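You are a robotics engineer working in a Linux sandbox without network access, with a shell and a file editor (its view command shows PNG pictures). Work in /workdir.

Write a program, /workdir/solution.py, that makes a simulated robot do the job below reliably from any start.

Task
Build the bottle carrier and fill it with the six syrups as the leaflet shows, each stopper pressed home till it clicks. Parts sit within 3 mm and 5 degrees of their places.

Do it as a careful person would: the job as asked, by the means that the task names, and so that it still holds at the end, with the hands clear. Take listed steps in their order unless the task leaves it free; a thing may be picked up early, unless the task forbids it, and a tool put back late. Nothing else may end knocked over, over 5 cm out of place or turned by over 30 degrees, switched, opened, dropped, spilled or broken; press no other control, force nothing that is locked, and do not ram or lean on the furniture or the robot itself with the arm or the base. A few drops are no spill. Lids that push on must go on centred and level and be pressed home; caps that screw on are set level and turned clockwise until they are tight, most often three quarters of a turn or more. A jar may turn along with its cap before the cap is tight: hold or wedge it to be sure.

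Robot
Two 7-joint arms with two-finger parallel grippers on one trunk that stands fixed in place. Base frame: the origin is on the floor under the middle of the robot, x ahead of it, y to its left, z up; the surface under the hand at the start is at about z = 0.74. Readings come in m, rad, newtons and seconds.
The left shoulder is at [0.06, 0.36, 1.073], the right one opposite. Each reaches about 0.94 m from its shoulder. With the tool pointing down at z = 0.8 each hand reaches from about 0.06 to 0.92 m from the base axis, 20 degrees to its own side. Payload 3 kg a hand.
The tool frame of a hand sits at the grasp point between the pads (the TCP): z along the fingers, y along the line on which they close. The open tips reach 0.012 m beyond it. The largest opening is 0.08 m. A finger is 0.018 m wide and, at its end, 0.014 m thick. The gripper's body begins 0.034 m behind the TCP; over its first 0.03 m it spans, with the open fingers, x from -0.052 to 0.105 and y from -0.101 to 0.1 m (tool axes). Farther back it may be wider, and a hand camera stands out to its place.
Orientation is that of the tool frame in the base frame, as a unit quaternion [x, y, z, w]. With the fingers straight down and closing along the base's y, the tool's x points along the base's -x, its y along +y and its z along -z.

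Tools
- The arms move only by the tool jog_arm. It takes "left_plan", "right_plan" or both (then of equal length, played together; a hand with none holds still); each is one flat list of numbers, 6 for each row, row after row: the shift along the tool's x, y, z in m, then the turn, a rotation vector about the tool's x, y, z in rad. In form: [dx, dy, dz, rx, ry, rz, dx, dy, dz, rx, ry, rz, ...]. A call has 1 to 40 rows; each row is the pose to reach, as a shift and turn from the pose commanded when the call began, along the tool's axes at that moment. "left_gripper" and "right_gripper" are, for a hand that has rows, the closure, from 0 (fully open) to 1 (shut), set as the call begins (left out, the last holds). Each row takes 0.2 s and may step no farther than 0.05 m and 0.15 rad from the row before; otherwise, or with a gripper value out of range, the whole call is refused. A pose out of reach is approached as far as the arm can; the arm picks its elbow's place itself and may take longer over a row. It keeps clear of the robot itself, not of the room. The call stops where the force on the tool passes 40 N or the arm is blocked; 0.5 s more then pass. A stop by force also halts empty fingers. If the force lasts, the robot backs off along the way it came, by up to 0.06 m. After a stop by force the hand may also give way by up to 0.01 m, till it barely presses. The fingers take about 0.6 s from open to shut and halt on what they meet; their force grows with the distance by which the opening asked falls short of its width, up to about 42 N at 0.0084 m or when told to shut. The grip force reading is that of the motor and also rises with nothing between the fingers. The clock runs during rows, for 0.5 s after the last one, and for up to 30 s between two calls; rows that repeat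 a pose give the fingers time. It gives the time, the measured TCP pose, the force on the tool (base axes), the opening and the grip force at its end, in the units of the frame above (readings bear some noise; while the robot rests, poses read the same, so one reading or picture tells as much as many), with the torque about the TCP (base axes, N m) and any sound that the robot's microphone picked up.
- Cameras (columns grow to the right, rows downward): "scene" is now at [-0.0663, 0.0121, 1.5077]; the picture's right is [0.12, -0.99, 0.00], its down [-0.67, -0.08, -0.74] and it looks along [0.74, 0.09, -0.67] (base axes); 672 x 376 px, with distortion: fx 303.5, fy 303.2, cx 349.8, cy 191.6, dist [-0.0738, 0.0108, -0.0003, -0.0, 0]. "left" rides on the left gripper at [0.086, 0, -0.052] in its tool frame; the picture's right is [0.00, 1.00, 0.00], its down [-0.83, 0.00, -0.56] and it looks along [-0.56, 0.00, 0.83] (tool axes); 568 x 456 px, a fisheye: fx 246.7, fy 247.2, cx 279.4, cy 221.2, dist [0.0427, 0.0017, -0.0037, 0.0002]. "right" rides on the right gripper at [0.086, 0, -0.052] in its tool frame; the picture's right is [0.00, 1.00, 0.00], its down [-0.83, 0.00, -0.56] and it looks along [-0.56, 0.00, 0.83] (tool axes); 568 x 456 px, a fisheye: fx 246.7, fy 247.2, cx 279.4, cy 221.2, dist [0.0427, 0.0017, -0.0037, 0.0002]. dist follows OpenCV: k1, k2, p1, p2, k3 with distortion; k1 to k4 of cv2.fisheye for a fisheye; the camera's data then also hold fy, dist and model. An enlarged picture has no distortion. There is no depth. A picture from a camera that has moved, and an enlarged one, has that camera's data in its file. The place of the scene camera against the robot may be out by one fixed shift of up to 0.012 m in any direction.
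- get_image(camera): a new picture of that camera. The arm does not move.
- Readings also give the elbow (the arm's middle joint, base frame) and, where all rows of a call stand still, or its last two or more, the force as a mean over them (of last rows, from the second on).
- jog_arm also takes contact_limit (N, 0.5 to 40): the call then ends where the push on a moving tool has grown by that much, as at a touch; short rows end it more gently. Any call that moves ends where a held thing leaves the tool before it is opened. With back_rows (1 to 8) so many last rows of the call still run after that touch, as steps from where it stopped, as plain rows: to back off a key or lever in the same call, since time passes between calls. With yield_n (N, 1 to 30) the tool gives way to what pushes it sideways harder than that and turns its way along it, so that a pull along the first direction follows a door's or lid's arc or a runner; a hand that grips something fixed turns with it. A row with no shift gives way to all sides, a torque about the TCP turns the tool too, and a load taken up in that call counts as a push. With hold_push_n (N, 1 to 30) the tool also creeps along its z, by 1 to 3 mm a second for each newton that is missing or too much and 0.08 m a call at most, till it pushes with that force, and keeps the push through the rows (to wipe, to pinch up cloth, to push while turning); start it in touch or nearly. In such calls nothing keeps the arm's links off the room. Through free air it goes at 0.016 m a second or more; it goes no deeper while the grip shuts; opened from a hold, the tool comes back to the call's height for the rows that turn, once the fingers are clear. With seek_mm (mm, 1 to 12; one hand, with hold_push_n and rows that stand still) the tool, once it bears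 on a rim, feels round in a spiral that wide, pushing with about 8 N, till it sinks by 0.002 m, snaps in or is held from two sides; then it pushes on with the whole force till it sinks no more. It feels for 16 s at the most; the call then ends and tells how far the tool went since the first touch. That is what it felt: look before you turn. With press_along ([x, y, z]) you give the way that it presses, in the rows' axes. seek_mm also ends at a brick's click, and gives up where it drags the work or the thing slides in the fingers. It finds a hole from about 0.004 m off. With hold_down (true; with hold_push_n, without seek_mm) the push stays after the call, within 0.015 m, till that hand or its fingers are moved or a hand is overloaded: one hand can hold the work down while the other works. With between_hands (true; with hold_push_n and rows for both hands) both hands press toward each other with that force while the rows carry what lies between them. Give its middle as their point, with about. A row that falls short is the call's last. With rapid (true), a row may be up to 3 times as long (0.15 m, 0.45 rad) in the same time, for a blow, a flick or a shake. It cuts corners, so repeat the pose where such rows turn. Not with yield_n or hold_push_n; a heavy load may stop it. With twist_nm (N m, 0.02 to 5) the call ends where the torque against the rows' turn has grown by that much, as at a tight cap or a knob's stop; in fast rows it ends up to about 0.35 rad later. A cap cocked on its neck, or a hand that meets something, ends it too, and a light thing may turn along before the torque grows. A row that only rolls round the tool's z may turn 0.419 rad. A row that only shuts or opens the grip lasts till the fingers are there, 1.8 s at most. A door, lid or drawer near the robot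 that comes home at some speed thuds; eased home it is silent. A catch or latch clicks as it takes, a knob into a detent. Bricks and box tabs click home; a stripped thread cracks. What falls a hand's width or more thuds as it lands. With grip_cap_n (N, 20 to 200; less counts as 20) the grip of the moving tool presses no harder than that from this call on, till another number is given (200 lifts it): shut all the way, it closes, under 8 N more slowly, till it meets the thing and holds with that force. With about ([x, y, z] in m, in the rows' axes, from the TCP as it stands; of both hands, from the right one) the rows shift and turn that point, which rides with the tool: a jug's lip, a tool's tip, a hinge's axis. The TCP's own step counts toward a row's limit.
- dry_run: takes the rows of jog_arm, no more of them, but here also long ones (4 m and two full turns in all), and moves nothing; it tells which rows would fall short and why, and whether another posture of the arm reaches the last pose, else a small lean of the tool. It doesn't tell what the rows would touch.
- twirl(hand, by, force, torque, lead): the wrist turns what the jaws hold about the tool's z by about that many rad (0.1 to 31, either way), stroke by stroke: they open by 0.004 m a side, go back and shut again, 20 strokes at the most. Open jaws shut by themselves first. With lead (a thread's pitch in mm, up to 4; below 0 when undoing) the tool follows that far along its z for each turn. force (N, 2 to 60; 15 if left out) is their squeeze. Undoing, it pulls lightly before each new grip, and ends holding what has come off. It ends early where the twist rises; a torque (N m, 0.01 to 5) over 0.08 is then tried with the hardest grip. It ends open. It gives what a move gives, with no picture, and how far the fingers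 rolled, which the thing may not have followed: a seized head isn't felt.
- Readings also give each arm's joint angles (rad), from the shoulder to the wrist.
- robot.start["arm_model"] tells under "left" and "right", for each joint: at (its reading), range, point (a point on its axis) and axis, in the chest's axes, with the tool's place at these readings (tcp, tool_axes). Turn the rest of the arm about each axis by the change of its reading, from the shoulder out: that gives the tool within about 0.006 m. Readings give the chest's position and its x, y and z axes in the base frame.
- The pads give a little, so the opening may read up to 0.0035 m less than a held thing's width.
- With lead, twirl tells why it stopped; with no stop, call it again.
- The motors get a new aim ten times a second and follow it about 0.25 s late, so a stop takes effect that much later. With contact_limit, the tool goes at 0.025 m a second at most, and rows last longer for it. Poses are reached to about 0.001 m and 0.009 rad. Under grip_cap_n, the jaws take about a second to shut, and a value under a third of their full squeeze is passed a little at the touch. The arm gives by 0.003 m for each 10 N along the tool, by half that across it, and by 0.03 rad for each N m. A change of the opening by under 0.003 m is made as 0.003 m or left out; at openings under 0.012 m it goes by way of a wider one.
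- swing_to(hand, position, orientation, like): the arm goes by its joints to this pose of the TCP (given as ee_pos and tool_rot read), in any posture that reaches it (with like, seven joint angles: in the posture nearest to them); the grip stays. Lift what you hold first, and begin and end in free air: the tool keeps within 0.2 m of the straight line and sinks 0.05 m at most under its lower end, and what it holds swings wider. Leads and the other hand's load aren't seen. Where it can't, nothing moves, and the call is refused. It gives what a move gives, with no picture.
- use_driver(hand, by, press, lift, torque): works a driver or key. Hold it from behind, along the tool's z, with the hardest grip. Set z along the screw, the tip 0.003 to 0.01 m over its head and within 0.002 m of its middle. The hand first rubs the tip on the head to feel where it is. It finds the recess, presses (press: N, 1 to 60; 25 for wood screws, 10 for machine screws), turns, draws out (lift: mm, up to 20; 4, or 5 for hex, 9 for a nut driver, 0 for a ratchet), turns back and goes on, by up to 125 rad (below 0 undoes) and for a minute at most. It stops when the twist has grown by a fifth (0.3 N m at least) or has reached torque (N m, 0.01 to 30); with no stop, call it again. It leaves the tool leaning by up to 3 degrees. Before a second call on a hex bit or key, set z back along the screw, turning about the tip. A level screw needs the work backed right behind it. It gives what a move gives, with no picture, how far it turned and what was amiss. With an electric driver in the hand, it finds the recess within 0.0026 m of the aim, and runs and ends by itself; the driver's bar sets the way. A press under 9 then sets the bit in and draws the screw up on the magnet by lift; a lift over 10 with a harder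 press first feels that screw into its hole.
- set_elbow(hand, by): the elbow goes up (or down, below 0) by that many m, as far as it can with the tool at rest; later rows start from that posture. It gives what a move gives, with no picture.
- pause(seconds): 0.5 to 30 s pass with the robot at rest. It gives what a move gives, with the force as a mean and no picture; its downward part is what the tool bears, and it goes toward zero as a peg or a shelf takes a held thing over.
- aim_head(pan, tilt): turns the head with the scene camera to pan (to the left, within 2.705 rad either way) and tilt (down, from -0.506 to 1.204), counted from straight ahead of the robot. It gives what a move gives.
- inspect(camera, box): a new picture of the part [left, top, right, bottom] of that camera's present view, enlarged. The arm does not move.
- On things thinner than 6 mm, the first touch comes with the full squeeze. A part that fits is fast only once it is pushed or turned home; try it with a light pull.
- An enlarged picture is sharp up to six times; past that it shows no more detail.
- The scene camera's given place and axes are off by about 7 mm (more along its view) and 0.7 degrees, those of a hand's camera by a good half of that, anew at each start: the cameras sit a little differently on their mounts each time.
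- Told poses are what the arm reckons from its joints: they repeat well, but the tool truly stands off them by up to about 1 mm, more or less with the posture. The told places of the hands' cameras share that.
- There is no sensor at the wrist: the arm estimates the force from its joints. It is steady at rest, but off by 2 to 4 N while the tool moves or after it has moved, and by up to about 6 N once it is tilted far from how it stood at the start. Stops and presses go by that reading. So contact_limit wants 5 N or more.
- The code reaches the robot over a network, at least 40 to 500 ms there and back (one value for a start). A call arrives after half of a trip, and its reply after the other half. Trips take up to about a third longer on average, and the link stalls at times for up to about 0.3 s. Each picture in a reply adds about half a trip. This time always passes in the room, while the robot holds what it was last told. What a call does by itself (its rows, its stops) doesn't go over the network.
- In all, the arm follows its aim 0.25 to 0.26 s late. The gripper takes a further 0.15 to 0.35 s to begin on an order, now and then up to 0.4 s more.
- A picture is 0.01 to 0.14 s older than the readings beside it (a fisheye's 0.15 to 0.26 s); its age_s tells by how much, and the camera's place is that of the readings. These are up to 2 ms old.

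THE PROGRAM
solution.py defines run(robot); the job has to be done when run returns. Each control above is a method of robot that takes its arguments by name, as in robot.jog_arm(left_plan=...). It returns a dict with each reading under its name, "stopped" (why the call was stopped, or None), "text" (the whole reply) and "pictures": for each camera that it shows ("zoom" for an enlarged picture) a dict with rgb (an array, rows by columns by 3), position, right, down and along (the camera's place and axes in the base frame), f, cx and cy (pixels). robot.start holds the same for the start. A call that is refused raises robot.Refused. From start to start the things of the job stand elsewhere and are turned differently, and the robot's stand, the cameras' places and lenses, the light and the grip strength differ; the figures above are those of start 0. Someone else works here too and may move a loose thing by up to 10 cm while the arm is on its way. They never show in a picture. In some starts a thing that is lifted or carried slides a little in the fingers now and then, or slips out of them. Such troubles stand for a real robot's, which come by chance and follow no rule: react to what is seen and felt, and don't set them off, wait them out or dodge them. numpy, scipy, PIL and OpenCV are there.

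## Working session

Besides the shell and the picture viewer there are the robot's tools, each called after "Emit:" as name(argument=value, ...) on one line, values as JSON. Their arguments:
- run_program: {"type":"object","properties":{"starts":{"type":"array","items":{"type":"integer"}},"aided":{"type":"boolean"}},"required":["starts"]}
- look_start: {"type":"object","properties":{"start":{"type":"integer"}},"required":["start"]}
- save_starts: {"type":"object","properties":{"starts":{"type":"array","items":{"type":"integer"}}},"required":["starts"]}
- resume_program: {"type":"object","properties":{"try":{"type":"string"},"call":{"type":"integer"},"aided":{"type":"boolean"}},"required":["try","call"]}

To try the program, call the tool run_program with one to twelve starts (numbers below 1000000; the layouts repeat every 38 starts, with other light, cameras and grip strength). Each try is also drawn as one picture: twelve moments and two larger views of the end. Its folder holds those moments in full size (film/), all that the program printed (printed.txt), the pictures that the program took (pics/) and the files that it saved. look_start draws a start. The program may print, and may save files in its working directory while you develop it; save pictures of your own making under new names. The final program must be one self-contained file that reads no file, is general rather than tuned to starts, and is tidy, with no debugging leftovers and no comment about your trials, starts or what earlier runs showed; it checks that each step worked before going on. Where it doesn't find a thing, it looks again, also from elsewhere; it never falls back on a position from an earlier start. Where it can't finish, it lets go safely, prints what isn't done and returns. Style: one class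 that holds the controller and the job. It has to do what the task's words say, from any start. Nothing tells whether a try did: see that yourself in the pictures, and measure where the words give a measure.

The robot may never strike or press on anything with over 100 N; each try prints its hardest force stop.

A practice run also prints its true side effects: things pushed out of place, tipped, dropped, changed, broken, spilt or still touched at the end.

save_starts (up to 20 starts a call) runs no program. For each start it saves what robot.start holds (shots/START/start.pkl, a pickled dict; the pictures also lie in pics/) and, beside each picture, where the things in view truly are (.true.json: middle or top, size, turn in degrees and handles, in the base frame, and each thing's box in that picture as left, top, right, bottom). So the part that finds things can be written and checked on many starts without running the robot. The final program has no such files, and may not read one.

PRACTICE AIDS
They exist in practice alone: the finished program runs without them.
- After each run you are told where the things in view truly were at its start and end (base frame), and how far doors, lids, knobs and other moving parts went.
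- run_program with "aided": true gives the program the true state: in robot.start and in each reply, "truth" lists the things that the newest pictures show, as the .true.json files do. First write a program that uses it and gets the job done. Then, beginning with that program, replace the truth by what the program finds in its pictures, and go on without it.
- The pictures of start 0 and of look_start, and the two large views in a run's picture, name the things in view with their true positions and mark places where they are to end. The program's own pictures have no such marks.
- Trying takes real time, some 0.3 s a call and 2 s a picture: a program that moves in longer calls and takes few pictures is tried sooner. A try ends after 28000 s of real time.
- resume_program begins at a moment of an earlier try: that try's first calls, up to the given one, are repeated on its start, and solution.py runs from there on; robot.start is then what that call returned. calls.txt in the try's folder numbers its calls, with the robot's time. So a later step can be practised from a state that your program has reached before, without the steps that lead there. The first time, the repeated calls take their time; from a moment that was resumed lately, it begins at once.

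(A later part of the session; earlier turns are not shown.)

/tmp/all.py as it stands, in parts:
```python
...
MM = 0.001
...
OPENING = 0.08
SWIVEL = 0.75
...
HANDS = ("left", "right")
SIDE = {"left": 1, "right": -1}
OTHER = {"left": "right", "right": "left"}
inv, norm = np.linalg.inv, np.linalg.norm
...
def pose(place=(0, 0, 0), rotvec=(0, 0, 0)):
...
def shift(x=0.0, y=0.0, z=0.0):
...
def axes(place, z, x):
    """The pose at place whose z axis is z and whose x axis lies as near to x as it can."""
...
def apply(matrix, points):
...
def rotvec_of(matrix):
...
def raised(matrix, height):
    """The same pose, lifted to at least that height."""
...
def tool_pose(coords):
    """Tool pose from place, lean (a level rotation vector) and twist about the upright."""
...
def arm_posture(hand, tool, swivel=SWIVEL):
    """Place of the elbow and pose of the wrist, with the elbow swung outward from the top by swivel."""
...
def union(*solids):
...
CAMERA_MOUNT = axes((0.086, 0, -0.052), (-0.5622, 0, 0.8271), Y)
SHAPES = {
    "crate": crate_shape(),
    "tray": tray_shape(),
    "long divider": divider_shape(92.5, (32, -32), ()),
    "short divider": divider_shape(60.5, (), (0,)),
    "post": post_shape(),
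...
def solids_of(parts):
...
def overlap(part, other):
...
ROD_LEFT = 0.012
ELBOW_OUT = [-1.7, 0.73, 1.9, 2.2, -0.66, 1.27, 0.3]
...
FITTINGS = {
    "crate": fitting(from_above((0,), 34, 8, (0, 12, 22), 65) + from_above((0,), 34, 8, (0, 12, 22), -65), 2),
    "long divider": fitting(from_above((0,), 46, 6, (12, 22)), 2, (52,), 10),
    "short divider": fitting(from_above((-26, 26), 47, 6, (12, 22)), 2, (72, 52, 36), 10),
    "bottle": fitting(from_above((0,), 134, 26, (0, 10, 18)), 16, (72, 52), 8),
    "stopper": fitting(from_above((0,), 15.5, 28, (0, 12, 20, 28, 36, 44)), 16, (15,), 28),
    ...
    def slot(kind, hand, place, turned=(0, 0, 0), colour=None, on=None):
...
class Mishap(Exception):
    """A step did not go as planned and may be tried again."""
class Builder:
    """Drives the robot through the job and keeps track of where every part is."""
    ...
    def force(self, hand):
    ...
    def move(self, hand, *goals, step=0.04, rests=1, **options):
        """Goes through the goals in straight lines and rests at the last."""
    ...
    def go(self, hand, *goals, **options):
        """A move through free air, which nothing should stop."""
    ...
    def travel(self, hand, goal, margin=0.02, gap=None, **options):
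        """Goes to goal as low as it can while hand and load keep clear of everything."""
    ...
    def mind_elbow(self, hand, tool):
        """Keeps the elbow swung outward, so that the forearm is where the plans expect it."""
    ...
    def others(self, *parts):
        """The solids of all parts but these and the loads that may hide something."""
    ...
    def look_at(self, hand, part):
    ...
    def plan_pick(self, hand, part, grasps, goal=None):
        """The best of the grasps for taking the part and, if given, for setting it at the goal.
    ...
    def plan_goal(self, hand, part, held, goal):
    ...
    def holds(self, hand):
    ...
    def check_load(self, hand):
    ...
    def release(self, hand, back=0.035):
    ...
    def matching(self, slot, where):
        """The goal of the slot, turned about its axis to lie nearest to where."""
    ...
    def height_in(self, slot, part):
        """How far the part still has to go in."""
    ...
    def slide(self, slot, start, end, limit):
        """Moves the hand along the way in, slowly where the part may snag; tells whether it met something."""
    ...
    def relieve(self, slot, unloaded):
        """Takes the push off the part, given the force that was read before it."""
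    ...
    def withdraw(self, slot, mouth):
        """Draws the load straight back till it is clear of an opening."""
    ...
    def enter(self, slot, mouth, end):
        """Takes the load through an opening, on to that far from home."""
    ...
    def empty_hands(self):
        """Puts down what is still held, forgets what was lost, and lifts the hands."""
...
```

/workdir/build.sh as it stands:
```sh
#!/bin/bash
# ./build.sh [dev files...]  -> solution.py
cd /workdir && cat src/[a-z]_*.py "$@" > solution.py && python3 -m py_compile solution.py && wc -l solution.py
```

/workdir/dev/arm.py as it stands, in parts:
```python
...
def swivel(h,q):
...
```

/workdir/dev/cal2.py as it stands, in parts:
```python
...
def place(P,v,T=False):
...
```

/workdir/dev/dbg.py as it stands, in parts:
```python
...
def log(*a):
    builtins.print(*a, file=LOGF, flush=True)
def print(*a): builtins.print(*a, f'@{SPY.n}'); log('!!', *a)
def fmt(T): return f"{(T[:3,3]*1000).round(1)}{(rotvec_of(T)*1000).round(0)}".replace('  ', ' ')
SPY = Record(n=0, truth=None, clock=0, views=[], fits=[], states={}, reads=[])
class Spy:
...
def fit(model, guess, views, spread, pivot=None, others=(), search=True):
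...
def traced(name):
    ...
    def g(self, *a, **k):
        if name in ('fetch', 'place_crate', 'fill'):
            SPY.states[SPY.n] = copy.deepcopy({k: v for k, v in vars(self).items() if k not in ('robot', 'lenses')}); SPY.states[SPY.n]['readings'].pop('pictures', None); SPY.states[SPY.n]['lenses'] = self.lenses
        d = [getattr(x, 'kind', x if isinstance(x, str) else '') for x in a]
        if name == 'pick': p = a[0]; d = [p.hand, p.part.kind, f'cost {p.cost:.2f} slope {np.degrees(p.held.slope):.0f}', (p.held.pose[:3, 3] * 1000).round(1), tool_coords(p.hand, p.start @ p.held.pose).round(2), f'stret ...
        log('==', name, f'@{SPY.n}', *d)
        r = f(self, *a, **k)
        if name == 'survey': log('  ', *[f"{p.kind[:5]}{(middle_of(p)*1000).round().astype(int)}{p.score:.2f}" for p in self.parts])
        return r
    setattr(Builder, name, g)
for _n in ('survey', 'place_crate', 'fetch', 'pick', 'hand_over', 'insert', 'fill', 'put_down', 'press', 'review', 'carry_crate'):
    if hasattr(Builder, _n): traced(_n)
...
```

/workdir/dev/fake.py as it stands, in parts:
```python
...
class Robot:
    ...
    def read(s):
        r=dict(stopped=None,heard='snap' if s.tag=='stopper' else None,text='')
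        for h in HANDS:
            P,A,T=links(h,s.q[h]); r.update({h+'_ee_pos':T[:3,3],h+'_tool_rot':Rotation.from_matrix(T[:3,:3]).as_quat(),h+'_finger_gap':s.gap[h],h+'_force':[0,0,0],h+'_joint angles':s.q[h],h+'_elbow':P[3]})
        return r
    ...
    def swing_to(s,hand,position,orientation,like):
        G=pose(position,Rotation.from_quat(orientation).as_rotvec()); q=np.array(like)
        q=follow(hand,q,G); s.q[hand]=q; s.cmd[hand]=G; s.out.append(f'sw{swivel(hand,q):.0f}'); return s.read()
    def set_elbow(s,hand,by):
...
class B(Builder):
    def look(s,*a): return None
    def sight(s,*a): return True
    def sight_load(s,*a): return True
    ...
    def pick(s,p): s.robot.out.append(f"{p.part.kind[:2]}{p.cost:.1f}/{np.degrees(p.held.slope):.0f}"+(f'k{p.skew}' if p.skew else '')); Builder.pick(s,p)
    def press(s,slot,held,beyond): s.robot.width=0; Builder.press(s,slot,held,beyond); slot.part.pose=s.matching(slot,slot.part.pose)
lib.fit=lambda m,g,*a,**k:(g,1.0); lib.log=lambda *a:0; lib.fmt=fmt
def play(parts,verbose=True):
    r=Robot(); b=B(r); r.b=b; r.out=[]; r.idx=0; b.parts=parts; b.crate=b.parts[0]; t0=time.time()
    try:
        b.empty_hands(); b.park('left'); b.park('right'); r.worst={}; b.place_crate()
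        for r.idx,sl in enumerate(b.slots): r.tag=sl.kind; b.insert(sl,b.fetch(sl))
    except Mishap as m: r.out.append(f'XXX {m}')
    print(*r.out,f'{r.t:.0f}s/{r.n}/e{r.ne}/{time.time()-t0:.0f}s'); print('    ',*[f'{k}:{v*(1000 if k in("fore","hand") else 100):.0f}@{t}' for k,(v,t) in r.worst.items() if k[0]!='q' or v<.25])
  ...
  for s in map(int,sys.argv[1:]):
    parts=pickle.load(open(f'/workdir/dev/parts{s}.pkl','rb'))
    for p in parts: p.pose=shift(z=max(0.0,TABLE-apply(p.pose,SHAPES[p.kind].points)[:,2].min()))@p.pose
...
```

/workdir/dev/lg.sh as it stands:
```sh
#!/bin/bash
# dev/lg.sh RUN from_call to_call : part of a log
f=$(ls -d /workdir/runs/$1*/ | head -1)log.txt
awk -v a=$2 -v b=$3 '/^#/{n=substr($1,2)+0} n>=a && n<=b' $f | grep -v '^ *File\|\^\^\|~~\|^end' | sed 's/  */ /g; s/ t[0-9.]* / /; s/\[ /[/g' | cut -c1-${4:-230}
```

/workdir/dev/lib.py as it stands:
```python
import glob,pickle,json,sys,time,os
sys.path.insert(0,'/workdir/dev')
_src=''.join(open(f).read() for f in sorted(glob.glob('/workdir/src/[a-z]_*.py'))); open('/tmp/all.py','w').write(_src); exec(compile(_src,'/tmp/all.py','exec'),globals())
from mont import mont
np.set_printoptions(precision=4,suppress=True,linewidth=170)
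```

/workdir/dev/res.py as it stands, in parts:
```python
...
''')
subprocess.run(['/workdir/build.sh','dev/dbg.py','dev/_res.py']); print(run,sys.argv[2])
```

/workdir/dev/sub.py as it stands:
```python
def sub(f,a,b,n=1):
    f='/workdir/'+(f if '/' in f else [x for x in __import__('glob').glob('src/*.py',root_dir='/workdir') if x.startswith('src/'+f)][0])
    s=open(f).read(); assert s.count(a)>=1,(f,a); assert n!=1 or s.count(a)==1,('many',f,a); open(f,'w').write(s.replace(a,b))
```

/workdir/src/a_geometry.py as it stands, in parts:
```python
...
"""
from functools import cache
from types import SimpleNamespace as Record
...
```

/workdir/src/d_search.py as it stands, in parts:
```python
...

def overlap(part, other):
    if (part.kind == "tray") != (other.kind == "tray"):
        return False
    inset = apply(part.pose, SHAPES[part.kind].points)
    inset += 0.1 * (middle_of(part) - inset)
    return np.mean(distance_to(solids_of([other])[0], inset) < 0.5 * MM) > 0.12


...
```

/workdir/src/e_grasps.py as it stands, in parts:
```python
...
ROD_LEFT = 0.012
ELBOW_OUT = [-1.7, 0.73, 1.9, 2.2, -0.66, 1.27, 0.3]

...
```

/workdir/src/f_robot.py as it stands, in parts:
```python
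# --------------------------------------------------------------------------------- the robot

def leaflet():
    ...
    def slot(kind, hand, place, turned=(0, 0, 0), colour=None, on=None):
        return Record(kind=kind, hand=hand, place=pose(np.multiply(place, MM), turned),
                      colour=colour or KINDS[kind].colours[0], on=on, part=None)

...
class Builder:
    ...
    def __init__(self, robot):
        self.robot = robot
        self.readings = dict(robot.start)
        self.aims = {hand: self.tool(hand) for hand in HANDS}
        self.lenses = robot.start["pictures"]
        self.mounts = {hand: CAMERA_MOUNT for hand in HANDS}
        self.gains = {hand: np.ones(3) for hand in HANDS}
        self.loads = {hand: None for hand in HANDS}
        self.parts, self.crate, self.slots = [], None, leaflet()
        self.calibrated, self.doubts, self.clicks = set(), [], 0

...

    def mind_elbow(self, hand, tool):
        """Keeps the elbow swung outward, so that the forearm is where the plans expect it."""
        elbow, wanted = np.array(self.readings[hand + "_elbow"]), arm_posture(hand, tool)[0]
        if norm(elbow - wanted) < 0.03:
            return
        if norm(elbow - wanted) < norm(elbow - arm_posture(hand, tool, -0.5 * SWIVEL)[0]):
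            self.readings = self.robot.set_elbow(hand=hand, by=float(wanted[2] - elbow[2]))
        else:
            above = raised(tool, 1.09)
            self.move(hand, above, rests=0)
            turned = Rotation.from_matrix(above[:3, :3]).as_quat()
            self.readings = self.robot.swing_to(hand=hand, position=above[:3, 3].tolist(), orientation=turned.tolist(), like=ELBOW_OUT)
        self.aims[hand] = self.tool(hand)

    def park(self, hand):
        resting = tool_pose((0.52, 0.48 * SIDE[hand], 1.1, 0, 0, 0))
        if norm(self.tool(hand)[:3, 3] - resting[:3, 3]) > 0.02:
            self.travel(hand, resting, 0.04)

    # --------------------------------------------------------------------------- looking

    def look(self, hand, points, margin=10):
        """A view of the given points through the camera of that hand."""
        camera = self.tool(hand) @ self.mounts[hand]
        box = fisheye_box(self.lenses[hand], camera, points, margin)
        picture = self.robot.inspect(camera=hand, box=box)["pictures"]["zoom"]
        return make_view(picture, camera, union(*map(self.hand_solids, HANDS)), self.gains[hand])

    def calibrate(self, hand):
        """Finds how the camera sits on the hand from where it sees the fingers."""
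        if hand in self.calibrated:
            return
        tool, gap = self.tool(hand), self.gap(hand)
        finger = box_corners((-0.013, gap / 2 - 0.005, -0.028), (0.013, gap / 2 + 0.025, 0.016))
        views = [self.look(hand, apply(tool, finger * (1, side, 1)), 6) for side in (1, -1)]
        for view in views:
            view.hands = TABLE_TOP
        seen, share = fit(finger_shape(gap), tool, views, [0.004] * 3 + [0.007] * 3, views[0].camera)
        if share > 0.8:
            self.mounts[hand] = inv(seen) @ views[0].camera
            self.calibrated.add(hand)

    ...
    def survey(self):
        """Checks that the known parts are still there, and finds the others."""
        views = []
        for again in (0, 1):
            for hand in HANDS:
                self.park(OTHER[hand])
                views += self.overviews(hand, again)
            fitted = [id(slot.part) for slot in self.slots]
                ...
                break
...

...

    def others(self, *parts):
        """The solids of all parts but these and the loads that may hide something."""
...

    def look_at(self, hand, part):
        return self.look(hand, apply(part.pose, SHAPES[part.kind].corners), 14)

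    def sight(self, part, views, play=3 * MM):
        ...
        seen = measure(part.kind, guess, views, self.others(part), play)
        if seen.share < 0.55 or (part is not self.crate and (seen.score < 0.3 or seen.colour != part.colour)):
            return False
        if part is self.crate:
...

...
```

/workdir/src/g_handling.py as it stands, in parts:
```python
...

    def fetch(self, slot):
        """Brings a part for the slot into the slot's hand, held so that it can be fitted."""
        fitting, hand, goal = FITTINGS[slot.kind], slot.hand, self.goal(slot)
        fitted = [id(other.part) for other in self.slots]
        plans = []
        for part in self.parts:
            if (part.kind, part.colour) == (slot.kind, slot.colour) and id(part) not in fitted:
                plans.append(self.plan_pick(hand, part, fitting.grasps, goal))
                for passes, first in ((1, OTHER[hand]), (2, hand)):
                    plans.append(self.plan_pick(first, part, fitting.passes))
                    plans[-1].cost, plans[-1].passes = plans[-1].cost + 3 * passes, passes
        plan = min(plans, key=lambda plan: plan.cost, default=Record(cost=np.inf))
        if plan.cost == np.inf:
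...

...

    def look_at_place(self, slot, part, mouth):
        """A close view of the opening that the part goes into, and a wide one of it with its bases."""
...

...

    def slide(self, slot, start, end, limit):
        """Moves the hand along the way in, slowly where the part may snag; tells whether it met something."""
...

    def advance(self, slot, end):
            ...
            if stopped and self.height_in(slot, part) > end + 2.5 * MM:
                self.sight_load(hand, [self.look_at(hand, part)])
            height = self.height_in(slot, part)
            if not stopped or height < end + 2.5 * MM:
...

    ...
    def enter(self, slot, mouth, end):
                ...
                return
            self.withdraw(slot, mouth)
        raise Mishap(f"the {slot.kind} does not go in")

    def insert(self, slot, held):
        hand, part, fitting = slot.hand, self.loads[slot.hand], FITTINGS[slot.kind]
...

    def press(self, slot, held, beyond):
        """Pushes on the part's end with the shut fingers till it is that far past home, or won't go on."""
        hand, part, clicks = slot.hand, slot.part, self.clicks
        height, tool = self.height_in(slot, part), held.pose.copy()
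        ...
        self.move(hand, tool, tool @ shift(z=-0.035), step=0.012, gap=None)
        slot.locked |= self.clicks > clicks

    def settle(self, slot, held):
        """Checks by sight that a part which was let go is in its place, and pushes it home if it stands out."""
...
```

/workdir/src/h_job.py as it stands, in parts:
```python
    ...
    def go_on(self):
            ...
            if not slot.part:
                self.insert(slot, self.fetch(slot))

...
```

View /tmp/a.png

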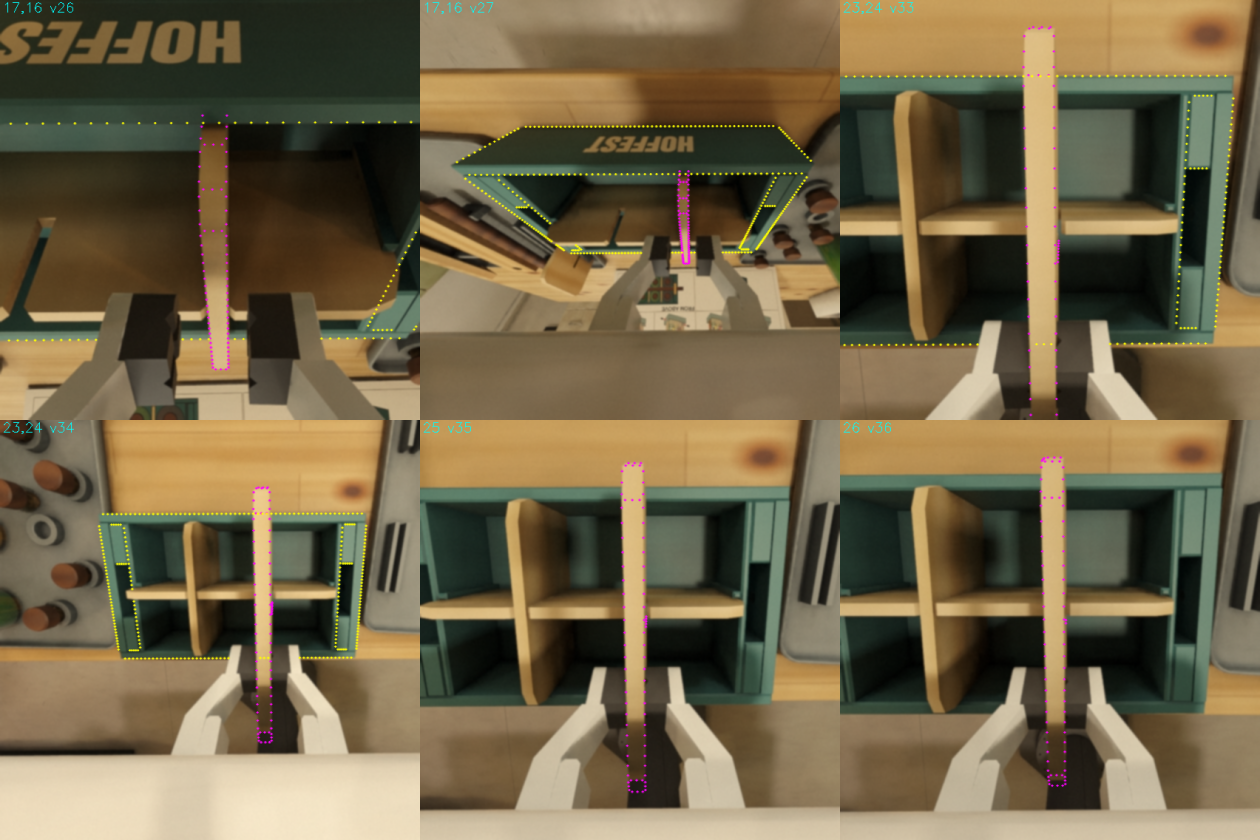

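```bash
cd /workdir && cat > /tmp/p.py <<'EOF'
import sys; sys.path.insert(0,'/workdir/dev')
from sub import sub
def cut(f,a,b,new):
    import glob
    f=[x for x in glob.glob('/workdir/src/*.py') if x.startswith('/workdir/src/'+f)][0]
    s=open(f).read(); i=s.index(a); j=s.index(b,i) if b else len(s); open(f,'w').write(s[:i]+new+s[j:])
open('/workdir/dev/sub.py','a').write('''
def cut(f,a,b,new):
    import glob
    f=[x for x in glob.glob('/workdir/src/*.py') if x.startswith('/workdir/src/'+f)][0]
    s=open(f).read(); i=s.index(a); j=s.index(b,i) if b else len(s); open(f,'w').write(s[:i]+new+s[j:])
''')
sub('a','from functools import cache','from contextlib import suppress\nfrom functools import cache')
sub('e','ELBOW_OUT = [-1.7, 0.73, 1.9, 2.2, -0.66, 1.27, 0.3]','ELBOW_OUT = [-1.7, 0.73, 1.9, 2.2, -0.66, 1.27]')
sub('f','self.calibrated, self.doubts, self.clicks = set(), [], 0','self.calibrated, self.doubts, self.clicks, self.watcher = set(), [], 0, None')
cut('f','    def mind_elbow','    # ------------------------------------------------------------------------','''    def mind_elbow(self, hand, tool):
        """Keeps the elbow swung outward, so that the forearm is where the plans expect it."""
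        def off(swivel):
            return arm_posture(hand, self.aims[hand], swivel)[0] - self.readings[hand + "_elbow"]

        with suppress(self.robot.Refused):
            if norm(off(SWIVEL)) > norm(off(-0.5 * SWIVEL)):
                above = raised(tool, 1.09)
                self.go(hand, above, rests=0)
                self.readings = self.robot.swing_to(
                    hand=hand, position=above[:3, 3].tolist(), orientation=self.readings[hand + "_tool_rot"],
                    like=ELBOW_OUT + self.readings[hand + "_joint angles"][6:])
                self.aims[hand] = self.tool(hand)
            if norm(off(SWIVEL)) > 0.03:
                self.readings = self.robot.set_elbow(hand=hand, by=float(off(SWIVEL)[2]))
                self.aims[hand] = self.tool(hand)

    def park(self, hand):
        resting = tool_pose((0.52, 0.48 * SIDE[hand], 1.1, 0, 0, 0))
        self.watcher = None
        if norm(self.tool(hand)[:3, 3] - resting[:3, 3]) > 0.02:
            self.travel(hand, resting, 0.04)

    def watch(self, hand):
        """Aims the camera of an empty hand at the crate from the side."""
        if self.watcher != hand:
            way = np.array([0.17, -0.32 * SIDE[hand], -0.25])
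            camera = axes(self.crate.pose[:3, 3] + Z * 0.1 - way, way, np.cross(Z, way))
            self.travel(hand, camera @ inv(CAMERA_MOUNT), 0.04, gap=OPENING)
            self.watcher = hand

''')
cut('f','    def others(self','    def look_at(','''    def others(self, part):
        """The solids that may hide something of the part."""
        return solids_of(other for other in self.parts if other.kind != "tray" and other is not part)

    def side_view(self, points):
        """The watching hand's view of the points, brought into line with what is known of the crate."""
        crate = self.crate
        view = self.look(self.watcher, np.vstack([points, corners_of(crate)]))
        where, share = fit(SHAPES["crate"], crate.pose, [view], [1.5 * MM] * 3 + [0.003] * 3, view.camera, self.others(crate))
        if share > 0.5:
            view.camera = crate.pose @ inv(where) @ view.camera
        return view

''')
sub('f','return self.look(hand, apply(part.pose, SHAPES[part.kind].corners), 14)','return self.look(hand, corners_of(part), 14)')
sub('d','def overlap(part, other):','def corners_of(part):\n    return apply(part.pose, SHAPES[part.kind].corners)\n\n\ndef overlap(part, other):')
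sub('f','''        if seen.share < 0.55 or (part is not self.crate and (seen.score < 0.3 or seen.colour != part.colour)):
''','''        faint = seen.share < (0.35 if part.colour == "dark wood" else 0.55)
        if faint or (part is not self.crate and (seen.score < 0.25 or seen.colour != part.colour)):
''')
sub('f','''        for view in views:
            view.hands = union(view.hands, *solids_of([part]))
''','')
cut('g','    def look_at_place','    def slide(','''    def observe(self, slot, part, detail, play):
        """Measures the part and its bases anew, with a close look at the points in detail.

        Returns whether the part was seen, and whether the bases were.
        """
        hand, bases = slot.hand, self.bases(slot)
        whole = np.vstack([corners_of(other) for other in (part, *bases)])
        views = [self.look(hand, detail, 20), self.look(hand, whole)]
        based = all([self.sight(base, views, 0.6 * play) for base in bases])
        if self.watcher:
            views.append(self.side_view(whole))
        return self.sight_load(hand, views, play) if self.loads[hand] else self.sight(part, views, play), based

    def line_up(self, slot, mouth):
        """Brings the load just before an opening on its way in, by sight of both."""
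        hand, part, end = slot.hand, self.loads[slot.hand], SHAPES[slot.kind].corners * (1, 1, 0)
        for play in (5 * MM, 2 * MM, 2 * MM, 2 * MM):
            self.check_load(hand)
            opening = apply(self.matching(slot, part.pose) @ shift(z=mouth), 1.3 * end)
            seen, based = self.observe(slot, part, np.vstack([apply(part.pose, end), opening]), play)
            if not seen:
                raise Mishap(f"the {slot.kind} can't be seen in the fingers")
            if not based:
                raise Mishap(f"the place of the {slot.kind} is not where it was")
            wanted = self.matching(slot, part.pose) @ shift(z=mouth + 4 * MM)
            lead = part.pose[:3, 3] - self.tool(hand)[:3, 3] + self.aims[hand][:3, 3]
            if norm(wanted[:3, 3] - lead) < 2 * MM and norm(rotvec_of(inv(part.pose) @ wanted)) < 0.012:
                self.move(hand, pose(wanted[:3, 3] - lead) @ self.aims[hand], rests=0)
                return
            self.move(hand, wanted @ part.grasp, step=0.008)

''')
sub('g','''                self.sight_load(hand, [self.look_at(hand, part)])
            height''','''                self.observe(slot, part, corners_of(part), 2 * MM)
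            height''')
sub('g','''            self.withdraw(slot, mouth)
        raise''','''            self.withdraw(slot, mouth)
            self.watch(OTHER[slot.hand])
        raise''')
cut('g','    def insert(','    def press(','''    def approach(self, slot, part, held, height):
        """Takes the hand to where it would hold the part that far before its place."""
        end = self.plan_goal(slot.hand, part, held, self.goal(slot))[1]
        if end is None:
            raise Mishap(f"the place of the {slot.kind} is out of reach")
        if "divider" in slot.kind:
            self.watch(OTHER[slot.hand])
        tool = part.grasp if self.loads[slot.hand] else held.pose @ shift(z=-0.04)
        self.travel(slot.hand, self.matching(slot, end) @ shift(z=height) @ tool, 0.015, step=0.03)

    def insert(self, slot, held):
        hand, part, fitting = slot.hand, self.loads[slot.hand], FITTINGS[slot.kind]
        self.approach(slot, part, held, fitting.mouths[0] + 0.02)
        self.check_load(hand)
        unloaded, clicks = self.force(hand), self.clicks
        try:
            for mouth, end in zip(fitting.mouths, (fitting.mouths[1] + 8 * MM, ROD_LEFT) if slot.kind == "rod" else (0,)):
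                self.enter(slot, mouth, end)
            if slot.kind == "stopper" and self.clicks == clicks:
                self.slide(slot, 0, -0.012, fitting.push - 4)
            self.relieve(slot, unloaded)
        except Mishap:
            if self.holds(hand):
                self.withdraw(slot, fitting.mouths[0])
                raise
            if slot.kind != "rod":
                part.pose = self.matching(slot, part.pose)
        self.release(hand)
        slot.locked = slot.kind != "stopper" or self.clicks > clicks
        self.settle(slot, part, held)

''')
sub('g','''    def press(self, slot, held, beyond):''','''    def press(self, slot, part, held, beyond):''')
sub('g','hand, part, clicks = slot.hand, slot.part, self.clicks','hand, clicks = slot.hand, self.clicks')
cut('g','    def settle(',None,'''    def stands_in(self, slot, part):
        """Whether the part is in line with the slot and has entered it, though it may not be home."""
        error = inv(self.matching(slot, part.pose)) @ part.pose
        return (norm(apply(error, SHAPES[slot.kind].middle)[:2]) < 4 * MM and error[2, 2] > np.cos(0.09)
                and -0.012 < error[2, 3] < FITTINGS[slot.kind].mouths[-1])

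    def settle(self, slot, part, held):
        """Checks by sight that a part which was let go is in its place, and pushes it home if it stands out."""
        for _ in range(5):
            seen = self.observe(slot, part, corners_of(part), 3 * MM)[0]
            log('error', seen, fmt(inv(self.matching(slot, part.pose)) @ part.pose))
            if not (seen and self.stands_in(slot, part)):
                if self.watcher:
                    break
                self.watch(OTHER[slot.hand])
            elif slot.locked and self.height_in(slot, part) < (1.2 if slot.kind in ("peg", "rod") else 3) * MM:
                slot.part = part
                return
            else:
                self.press(slot, part, held, 0.0 if slot.kind == "rod" else 3 * MM if slot.locked else 0.015)
        if slot.kind == "stopper" and slot.locked:
            slot.part = part
            return
        raise Mishap(f"the {slot.kind} is not in its place")

    def fill(self, slot):
        """Fits a part into the slot, or finishes one that is in it already."""
        for part in self.loose_parts(slot):
            if self.stands_in(slot, part):
                goal = self.goal(slot)
                held = min(FITTINGS[slot.kind].grasps, key=lambda held: held.cost + self.plan_goal(slot.hand, part, held, goal)[0])
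                self.park(OTHER[slot.hand])
                self.approach(slot, part, held, self.height_in(slot, part))
                return self.settle(slot, part, held)
        self.insert(slot, self.fetch(slot))
''')
sub('g','''    def fetch(self, slot):''','''    def loose_parts(self, slot):
        fitted = [id(other.part) for other in self.slots]
        return [part for part in self.parts if (part.kind, part.colour) == (slot.kind, slot.colour) and id(part) not in fitted]

    def fetch(self, slot):''')
cut('g','''        fitted = [id(other.part) for other in self.slots]
        plans = []''','        plan = min(plans','''        plans = []
        for part in self.loose_parts(slot):
            plans.append(self.plan_pick(hand, part, fitting.grasps, goal))
            for passes, first in ((1, OTHER[hand]), (2, hand)):
                plans.append(self.plan_pick(first, part, fitting.passes))
                plans[-1].cost, plans[-1].passes = plans[-1].cost + 3 * passes, passes
''')
sub('f','on=on, part=None)','on=on, part=None, locked=kind != "stopper")')
sub('g','slot.locked = slot.kind != "stopper" or self.clicks > clicks','slot.locked |= self.clicks > clicks')
sub('h','self.insert(slot, self.fetch(slot))','self.fill(slot)')
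sub('h','''        for hand in HANDS:
            self.park(hand)
''','''        with suppress(Mishap, self.robot.Refused):
            self.empty_hands()
            for hand in HANDS:
                self.park(hand)
''')
sub('dev/dbg.py',"if name in ('fetch', 'place_crate', 'fill'):","if name in ('place_crate', 'fill'):")
sub('dev/dbg.py',"('survey', 'place_crate', 'fetch', 'pick',","('survey', 'place_crate', 'watch', 'pick',")
sub('dev/dbg.py',"def print(*a): builtins.print(*a, f'@{SPY.n}'); log('!!', *a)","""def print(*a):
    if not (a[0].startswith('Not done') and SPY.nd): builtins.print(*a, f'@{SPY.n}')
    SPY.nd |= a[0].startswith('Not done'); log('!!', *a)""")
sub('dev/dbg.py',"SPY = Record(n=0,","SPY = Record(nd=False, n=0,")
sub('dev/fake.py',"    def press(s,slot,held,beyond): s.robot.width=0; Builder.press(s,slot,held,beyond); slot.part.pose=s.matching(slot,slot.part.pose)","    def side_view(s,p): return None\n    def press(s,slot,part,held,beyond): s.robot.width=0; Builder.press(s,slot,part,held,beyond); part.pose=s.matching(slot,part.pose)")
sub('dev/fake.py',"b.insert(sl,b.fetch(sl))","b.fill(sl)")
sub('dev/fake.py',"h+'_joint angles':s.q[h],","h+'_joint angles':list(s.q[h]),")
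sub('dev/fake.py',"s.out.append(f'sw{swivel(hand,q):.0f}'); ","")
EOF
python3 /tmp/p.py; (python3 dev/fake.py 0 > /tmp/o1 2>&1 & sleep 1; python3 dev/fake.py 10 > /tmp/o2 2>&1; wait); cat /tmp/o1 /tmp/o2; ./build.sh dev/dbg.py; python3 - <<'EOF'
import pickle
s=pickle.load(open('/workdir/shots/0/start.pkl','rb')); print(type(s['left_joint angles']),type(s['left_tool_rot']))
EOF
```

```text
0 cr0.0/90 lo0.7/78 sh0.6/78 sh0.8/68 bo0.0/90 bo0.1/90 bo0.0/90 bo0.0/90 bo0.0/90 bo0.3/80 st0.0/90 st0.0/90 st0.0/90 st0.0/90 st0.3/78 st1.0/62 po1.2/14 po3.1/0 pe3.2/0 pe2.0/27 ro0.1/16 836s/387/e38/18s
     q2:18@post16 fore:42@stopper14 hand:6@peg18 sw-:-5@post16 sw+:-86@post16
10 cr0.0/90 lo0.6/78 sh0.4/78 sh1.1/68 bo0.3/80 bo0.5/80 bo0.0/90 bo0.0/90 bo0.0/90 bo0.4/80 st0.3/78 st0.0/90 st0.3/78 st0.3/78 st0.9/62 st2.2/54 po6.3/-12 po4.4/0 pe3.3/0 pe2.0/27 ro0.1/16 884s/412/e39/18s
     q2:22@stopper14 fore:53@stopper12 hand:6@peg18 sw-:2@post15 sw+:-74@post15
1550 solution.py
<class 'list'> <class 'list'>
```

Emit:
run_program(starts=[0,6])

```text
start 0: the program ran to its end; ended at 886 s after 539 calls; force stops 0; side effects: carrier post is still touched; picture: runs/015_start0/film.png
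truly, at the start (base frame, m): carrier crate middle [0.8, 0.142, 0.77], turned 68.0 degrees; handle post middle [0.77, -0.184, 0.762], turned 0.0 degrees; locking peg middle [0.61, -0.169, 0.761], turned -90.0 degrees; short divider middle [0.662, -0.041, 0.78], turned 0.0 degrees; handle post middle [0.797, -0.29, 0.762], turned 167.0 degrees; locking peg middle [0.611, -0.254, 0.761], turned -90.0 degrees; short divider middle [0.818, -0.041, 0.78], turned 0.0 degrees; long divider middle [0.77, -0.081, 0.78], turned 0.0 degrees; handle rod middle [0.77, -0.122, 0.764], turned 0.0 degrees; raspberry syrup bottle middle [0.62, 0.555, 0.826], turned -90.0 degrees; raspberry syrup bottle middle [0.8, 0.555, 0.826], turned -90.0 degrees; quince syrup bottle middle [0.71, 0.555, 0.826], turned -90.0 degrees; quince syrup bottle middle [0.71, 0.46, 0.826], turned -90.0 degrees; mint syrup bottle middle [0.8, 0.46, 0.826], turned -90.0 degrees; mint syrup bottle middle [0.62, 0.46, 0.826], turned -90.0 degrees; cork stopper middle [0.615, 0.385, 0.758], turned -90.0 degrees
truly, at the end (base frame, m): carrier crate middle [0.643, 0.145, 0.77], turned 90.0 degrees; handle post middle [0.64, 0.25, 0.933], turned -76.0 degrees; locking peg middle [0.61, -0.169, 0.761], turned -90.0 degrees; short divider middle [0.643, 0.176, 0.784], turned 0.0 degrees; handle post middle [0.643, 0.041, 0.868], turned -178.0 degrees; locking peg middle [0.611, -0.254, 0.761], turned -90.0 degrees; short divider middle [0.643, 0.113, 0.784], turned 0.0 degrees; long divider middle [0.643, 0.145, 0.784], turned 90.0 degrees; handle rod middle [0.77, -0.122, 0.764], turned 0.0 degrees; raspberry syrup bottle middle [0.676, 0.208, 0.83], turned -136.0 degrees; raspberry syrup bottle middle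 [0.611, 0.208, 0.83], turned -158.0 degrees; quince syrup bottle middle [0.611, 0.145, 0.83], turned -158.0 degrees; quince syrup bottle middle [0.674, 0.145, 0.83], turned -113.0 degrees; mint syrup bottle middle [0.611, 0.082, 0.83], turned -136.0 degrees; mint syrup bottle middle [0.675, 0.082, 0.83], turned -112.0 degrees; cork stopper middle [0.675, 0.082, 0.913], turned -91.0 degrees
Trouble: the post does not go in. @539
Trouble: there is no room to put the post down. @539
Trouble: there is no room to put the post down. @539
Trouble: there is no room to put the post down. @539
Trouble: there is no room to put the post down. @539
Trouble: there is no room to put the post down. @539
Trouble: there is no room to put the post down. @539
Trouble: there is no room to put the post down. @539
Not done: the post is not fitted. @539

start 6: the program ran to its end; ended at 1161 s after 690 calls; force stops 0; side effects: carrier peg is still touched; picture: runs/015_start6/film.png
truly, at the start (base frame, m): carrier crate middle [0.763, 0.066, 0.77], turned -148.0 degrees; handle post middle [0.817, -0.271, 0.762], turned -3.0 degrees; locking peg middle [0.658, -0.247, 0.761], turned -93.0 degrees; short divider middle [0.718, -0.122, 0.78], turned -3.0 degrees; handle post middle [0.865, -0.401, 0.758], turned -7.0 degrees; locking peg middle [0.653, -0.331, 0.761], turned -93.0 degrees; short divider middle [0.873, -0.131, 0.78], turned -3.0 degrees; long divider middle [0.823, -0.168, 0.78], turned -3.0 degrees; handle rod middle [0.821, -0.209, 0.764], turned -3.0 degrees; raspberry syrup bottle middle [0.662, 0.457, 0.826], turned -92.0 degrees; raspberry syrup bottle middle [0.842, 0.452, 0.826], turned -92.0 degrees; quince syrup bottle middle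 [0.752, 0.454, 0.826], turned -92.0 degrees; quince syrup bottle middle [0.749, 0.36, 0.826], turned -92.0 degrees; mint syrup bottle middle [0.839, 0.357, 0.826], turned -92.0 degrees; mint syrup bottle middle [0.659, 0.362, 0.826], turned -92.0 degrees; cork stopper middle [0.651, 0.288, 0.758], turned -92.0 degrees
truly, at the end (base frame, m): carrier crate middle [0.69, 0.036, 0.77], turned -90.0 degrees; handle post middle [0.69, -0.068, 0.868], turned -73.0 degrees; locking peg middle [0.681, 0.2, 0.774], turned 90.0 degrees; short divider middle [0.69, 0.068, 0.784], turned 0.0 degrees; handle post middle [0.69, 0.139, 0.868], turned -73.0 degrees; locking peg middle [0.653, -0.331, 0.761], turned -93.0 degrees; short divider middle [0.69, 0.004, 0.784], turned 0.0 degrees; long divider middle [0.69, 0.036, 0.784], turned 90.0 degrees; handle rod middle [0.821, -0.209, 0.764], turned -3.0 degrees; raspberry syrup bottle middle [0.723, 0.1, 0.83], turned -137.0 degrees; raspberry syrup bottle middle [0.659, 0.1, 0.83], turned -160.0 degrees; quince syrup bottle middle [0.722, 0.035, 0.83], turned 178.0 degrees; quince syrup bottle middle [0.658, 0.035, 0.83], turned -162.0 degrees; mint syrup bottle middle [0.658, -0.029, 0.83], turned -24.0 degrees; mint syrup bottle middle [0.723, -0.029, 0.83], turned -114.0 degrees; cork stopper middle [0.658, -0.029, 0.913], turned -118.0 degrees
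Trouble: the right hand was stopped: stopped in row 3 (right hand): the held thing left the tool; the commanded pose is now the measured one. @103
Trouble: the peg does not go in. @690
Trouble: there is no room to put the peg down. @690
Trouble: there is no room to put the peg down. @690
Trouble: there is no room to put the peg down. @690
Trouble: there is no room to put the peg down. @690
Trouble: there is no room to put the peg down. @690
Trouble: there is no room to put the peg down. @690
Not done: the peg is not fitted. @690
```

```bash
cd /workdir; dev/lg.sh 015_start6 96 104 170; grep -A1 'survey @10' runs/015_start6/log.txt | head -0; grep -n 'crate\[' runs/015_start6/log.txt | cut -c1-260; echo; grep -n '== insert\|== hand_over' runs/015_start0/log.txt | tail -3;  dev/lg.sh 015_start0 478 540 190
```

```text
#96 r n1 [0.6893 -0.12 0.8359] F[-1.0 0.5 0.9] g15.9/0.1 {'g': 0.8}
#97 r n9 [0.6893 -0.1196 0.8067] F[-1.6 0.7 0.3] g15.9/0.0 {'cl': 8}
#98 r n5 [0.6893 -0.1196 0.8067] F[-1.6 0.6 0.6] g6.0/33.3 {'g': 1.0}
#99 r n5 [0.6899 -0.1198 0.8263] F[1.0 1.2 -3.3] g6.0/32.8 
== insert @99 short divider 
== watch @99 left
#100 l n14 [0.5643 0.2898 1.0726] F[1.2 0.4 -0.6] g79.8/0.1 {'g': 0.0}
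#101 l set_elbow 0.052 -> swivel 42 [0.564, 0.2897, 1.073] q[-1.728, 0.716, 1.895, 2.346, -0.515, 0.864, -0.602] 
#102 l n2 [0.5643 0.2897 1.0731] F[0.7 -0.7 0.5] g79.8/0.1 
#103 r n11 [0.6892 -0.1203 0.8965] F[-1.7 0.5 -2.2] g0.0/25.4 stopped in row 3 (right hand): the held thing left the tool
!! Trouble: the right hand was stopped: stopped in row 3 (right hand): the held thing left the tool; the commanded pose is now the measured one.
#104 l n1 [0.5643 0.2901 1.0801] F[1.7 -1.1 0.0] g79.8/0.1 
30:   crate[762  66 772]0.67 tray[779 353 752]0.56 tray[ 787 -245  752]0.54 long [ 821 -166  781]0.68 short[ 716 -121  780]0.65 short[ 871 -130  780]0.64 post[ 864 -399  759]0.70 post[ 815 -270  762]0.69 rod[ 819 -208  764]0.66 bottl[659 361 829]0.74 bottl[752
155:   crate[687  55 772]0.67 tray[779 353 752]0.56 tray[ 787 -245  752]0.54 long [688  56 786]0.68 short[ 871 -130  781]0.64 post[ 864 -399  758]0.70 post[ 816 -270  761]0.69 rod[ 819 -208  765]0.66 bottl[659 361 829]0.74 bottl[753 454 829]0.71 bottl[663 457 

494:== insert @433 post 
527:== hand_over @462 right  
550:== insert @484 post 
#478 r n4 [0.6318 -0.1347 0.9899] F[-4.2 1.1 3.6] g70.3/0.1 
#479 r n14 [0.5766 -0.308 1.0446] F[-1.7 -0.8 2.0] g70.3/0.0 
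#480 r n2 [0.5756 -0.3073 1.0906] F[-1.2 -0.7 0.9] g70.3/0.0 
#481 r swing_to 0.000 -> swivel 48 [0.5759, -0.3076, 1.09] q[-1.653, 0.778, 1.749, 2.197, -0.089, 1.012, -0.62] 
#482 r n14 [0.5191 -0.4799 1.0999] F[0.6 0.5 0.2] g70.3/0.1 
#483 r set_elbow -0.038 -> swivel 41 [0.5195, -0.4794, 1.0996] q[-2.066, 0.674, 2.014, 2.222, -0.62, 1.306, 0.237] 
#484 r n2 [0.5195 -0.4803 1.0998] F[-0.3 0.0 0.7] g70.3/0.0 
== insert @484 post 
#485 l n17 [0.6414 0.2524 1.2201] F[2.5 -2.0 0.8] g49.7/42.1 
#486 l set_elbow -0.032 -> swivel 41 [0.6415, 0.2518, 1.2201] q[-1.407, 0.649, 1.587, 1.878, 0.62, 1.15, 1.464] 
#487 l n8 [0.6424 0.2538 1.0253] F[2.4 -0.1 0.1] g49.7/41.3 
#488 l n2 [0.6422 0.2529 1.0254] F[2.4 -0.2 0.4] g49.7/42.3 
 fit131 crate 0.69 d[-0.3 0.3 0.2][1. 0. -2.]
 fit132 post in hand 0.89 d[-0.6 0. -1. ][-1. -3. 2.]
#491 l n3 [0.6421 0.2524 1.0095] F[2.3 -0.1 1.1] g49.7/41.9 
 fit133 crate 0.78 d[0.1 0.3 0.1][2. 0. 1.]
 fit134 post in hand 0.86 d[0. -0. -0.][-1. 0. 0.]
#494 l n1 [0.6419 0.2506 1.0104] F[2.5 0.6 0.6] g49.7/41.9 
#495 l n30 [0.6419 0.2511 1.0039] F[3.0 -0.1 1.4] g49.7/42.6 {'cl': 7} stopped in row 10 (left hand): TOUCH
 fit135 crate 0.74 d[-0. -0. 0.1][-1. 0. 1.]
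 fit136 post in hand 0.93 d[0. 0. -0.][1. 0. 0.]
#498 l n2 [0.6396 0.2497 1.0041] F[3.1 -1.9 6.6] g49.7/41.8 {'hold_push_n': 10, 'seek_mm': 3} the left tool went since the first touch: [-0.0025, -0.0009, 0.0]
#499 l n5 [0.6391 0.2509 1.0139] F[-0.5 0.9 -1.3] g49.7/42.4 
== watch @499 right
#500 r n14 [0.5197 -0.0877 1.0716] F[-0.3 -0.9 1.4] g80.1/0.1 {'g': 0.0}
#501 r n2 [0.5195 -0.088 1.0716] F[-0.3 -0.2 1.5] g80.1/0.0 
#502 r n2 [0.5183 -0.0872 1.0715] F[-0.6 -0.6 0.6] g80.1/0.1 
 fit137 crate 0.72 d[0.3 -0.5 0.1][-0. 0. -1.]
 fit138 crate in hand 0.97 d[0.9 -0.3 1.5][-2. -1. -4.]
 fit139 post in hand 0.83 d[0.2 -0. -0.1][1. -13. -3.]
#506 l n2 [0.6414 0.2525 1.0071] F[0.6 0.4 -1.2] g49.7/42.0 
 fit140 crate 0.80 d[-0.6 0.3 -0. ][2. -0. -2.]
 fit141 crate in hand 0.96 d[-0.1 -0.2 1.1][-2. 0. -5.]
 fit142 post in hand 0.82 d[0. 0.1 -0. ][1. 0. 0.]
#510 l n2 [0.6413 0.2526 1.0078] F[0.8 0.4 -0.9] g49.7/41.6 
 fit143 crate 0.81 d[0.6 -0.2 0.1][1. -0. 2.]
 fit144 crate in hand 0.95 d[0.8 -0.2 1.3][-2. -1. -4.]
 fit145 post in hand 0.80 d[-0. -0. 0.][-1. 0. 0.]
#514 l n2 [0.6416 0.2516 1.0077] F[0.6 0.5 -0.8] g49.7/42.1 
 fit146 crate 0.83 d[-0.5 0.1 -0.1][1. -0. -1.]
 fit147 crate in hand 0.96 d[0.2 -0.4 1.1][-2. -0. -5.]
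 fit148 post in hand 0.82 d[0.1 0. -0. ][-0. -0. -0.]
#518 l n2 [0.6417 0.2516 1.0086] F[1.0 -0.4 -0.9] g49.7/41.9 
#519 l n29 [0.6415 0.2516 1.0038] F[1.5 -1.2 0.7] g49.7/42.3 {'cl': 7} stopped in row 8 (left hand): TOUCH
 fit149 crate 0.78 d[0.6 0.4 -0.1][1. 0. 2.]
 fit150 crate in hand 0.97 d[0.6 -0.5 1.1][-1. -1. -4.]
 fit151 post in hand 0.84 d[-0. 0. 0.][1. 0. 1.]
#523 l n2 [0.6429 0.2489 1.0036] F[1.2 -1.2 7.4] g49.7/41.7 {'hold_push_n': 10, 'seek_mm': 3} the left tool went since the first touch: [0.0013, -0.0023, -0.0003]
#524 l n5 [0.6427 0.2492 1.0147] F[2.3 -1.6 -1.7] g49.7/41.3 
== watch @524 right
 fit152 crate 0.79 d[0. 0.1 0.1][0. -0. -0.]
 fit153 crate in hand 0.96 d[0.7 -0.7 0.9][-2. -1. -4.]
 fit154 post in hand 0.84 d[0.2 0. -0.1][2. -11. 0.]
#528 l n3 [0.642 0.2521 1.0071] F[0.4 -2.2 -0.1] g49.7/41.8 
 fit155 crate 0.83 d[-0.1 -0.6 0.3][1. -0. -1.]
 fit156 crate in hand 0.96 d[0.8 -0.3 1.4][-1. -1. -4.]
 fit157 post in hand 0.82 d[0. -0. -0.][0. 0. -0.]
#532 l n1 [0.6423 0.2521 1.0078] F[0.6 -2.5 -0.2] g49.7/42.0 
#533 l n28 [0.6421 0.2519 1.0035] F[0.6 -2.0 0.5] g49.7/42.3 {'cl': 7} stopped in row 8 (left hand): TOUCH
 fit158 crate 0.82 d[0.1 -0.2 0.1][-0. 0. -1.]
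 fit159 crate in hand 0.96 d[0.9 -0.1 1.4][-2. -0. -5.]
 fit160 post in hand 0.85 d[-0.1 0. 0. ][1. 0. 1.]
#537 l n2 [0.6413 0.2507 1.0032] F[4.5 -0.6 5.6] g49.7/42.3 {'hold_push_n': 10, 'seek_mm': 3} the left tool went since the first touch: [-0.0007, -0.0011, -0.0002]
#538 l n5 [0.6404 0.2507 1.0144] F[3.4 -0.1 -0.7] g49.7/42.0 
== watch @538 right
#539 l n2 [0.6403 0.2509 1.0166] F[3.7 -0.7 -1.2] g49.7/42.1 
!! Trouble: the post does not go in.
== put_down @539 left
!! Trouble: there is no room to put the post down.
== put_down @539 left
!! Trouble: there is no room to put the post down.
== put_down @539 left
!! Trouble: there is no room to put the post down.
== put_down @539 left
!! Trouble: there is no room to put the post down.
== put_down @539 left
!! Trouble: there is no room to put the post down.
== put_down @539 left
!! Trouble: there is no room to put the post down.
== put_down @539 left
!! Trouble: there is no room to put the post down.
== put_down @539 left
!! Not done: the post is not fitted.
!! Not done: the peg is not fitted.
!! Not done: the peg is not fitted.
!! Not done: the rod is not fitted.
```

```bash
cd /workdir && python3 dev/fits.py 015_start0 2 560 134,133 145,144;  dev/lg.sh 015_start0 434 445 150 | grep -v set_elbow; grep -m2 'crate\[' runs/015_start6/log.txt | tail -1 | cut -c100-2000 | tr ' ' '\n' | paste -sd' ' | grep -o 'short.\{22\}'
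```

```text
#434 r n22 [0.6806 -0.1267 1.0748] F[-2.1 -0.5 0.4] g49.3/41.3 
#436 r n14 [0.6428 0.0313 1.0744] F[-3.3 -0.3 2.7] g49.3/40.9 
#438 r n3 [0.642 0.0309 1.0254] F[-4.5 0.0 2.0] g49.3/41.2 
 fit120 crate 0.58 d[0. -1.5 -0.4][-0. -0. 7.]
 fit121 post in hand 0.90 d[1.2 0. 4. ][0. 24. -3.]
#441 r n4 [0.6423 0.0258 1.009] F[-3.8 0.8 1.4] g49.3/41.4 
 fit122 crate 0.92 d[0.4 1.4 -0.4][-2. -0. -5.]
 fit123 post in hand 0.93 d[0. 0. -0.][0. -0. -0.]
#444 r n2 [0.6424 0.0275 1.009] F[-3.6 0.5 1.5] g49.3/41.1 
 fit124 crate 0.94 d[0.1 0.3 -0.4][-1. -0. -0.]
 fit125 post in hand 0.94 d[-0. 0. 0.][0. -0. 0.]
```

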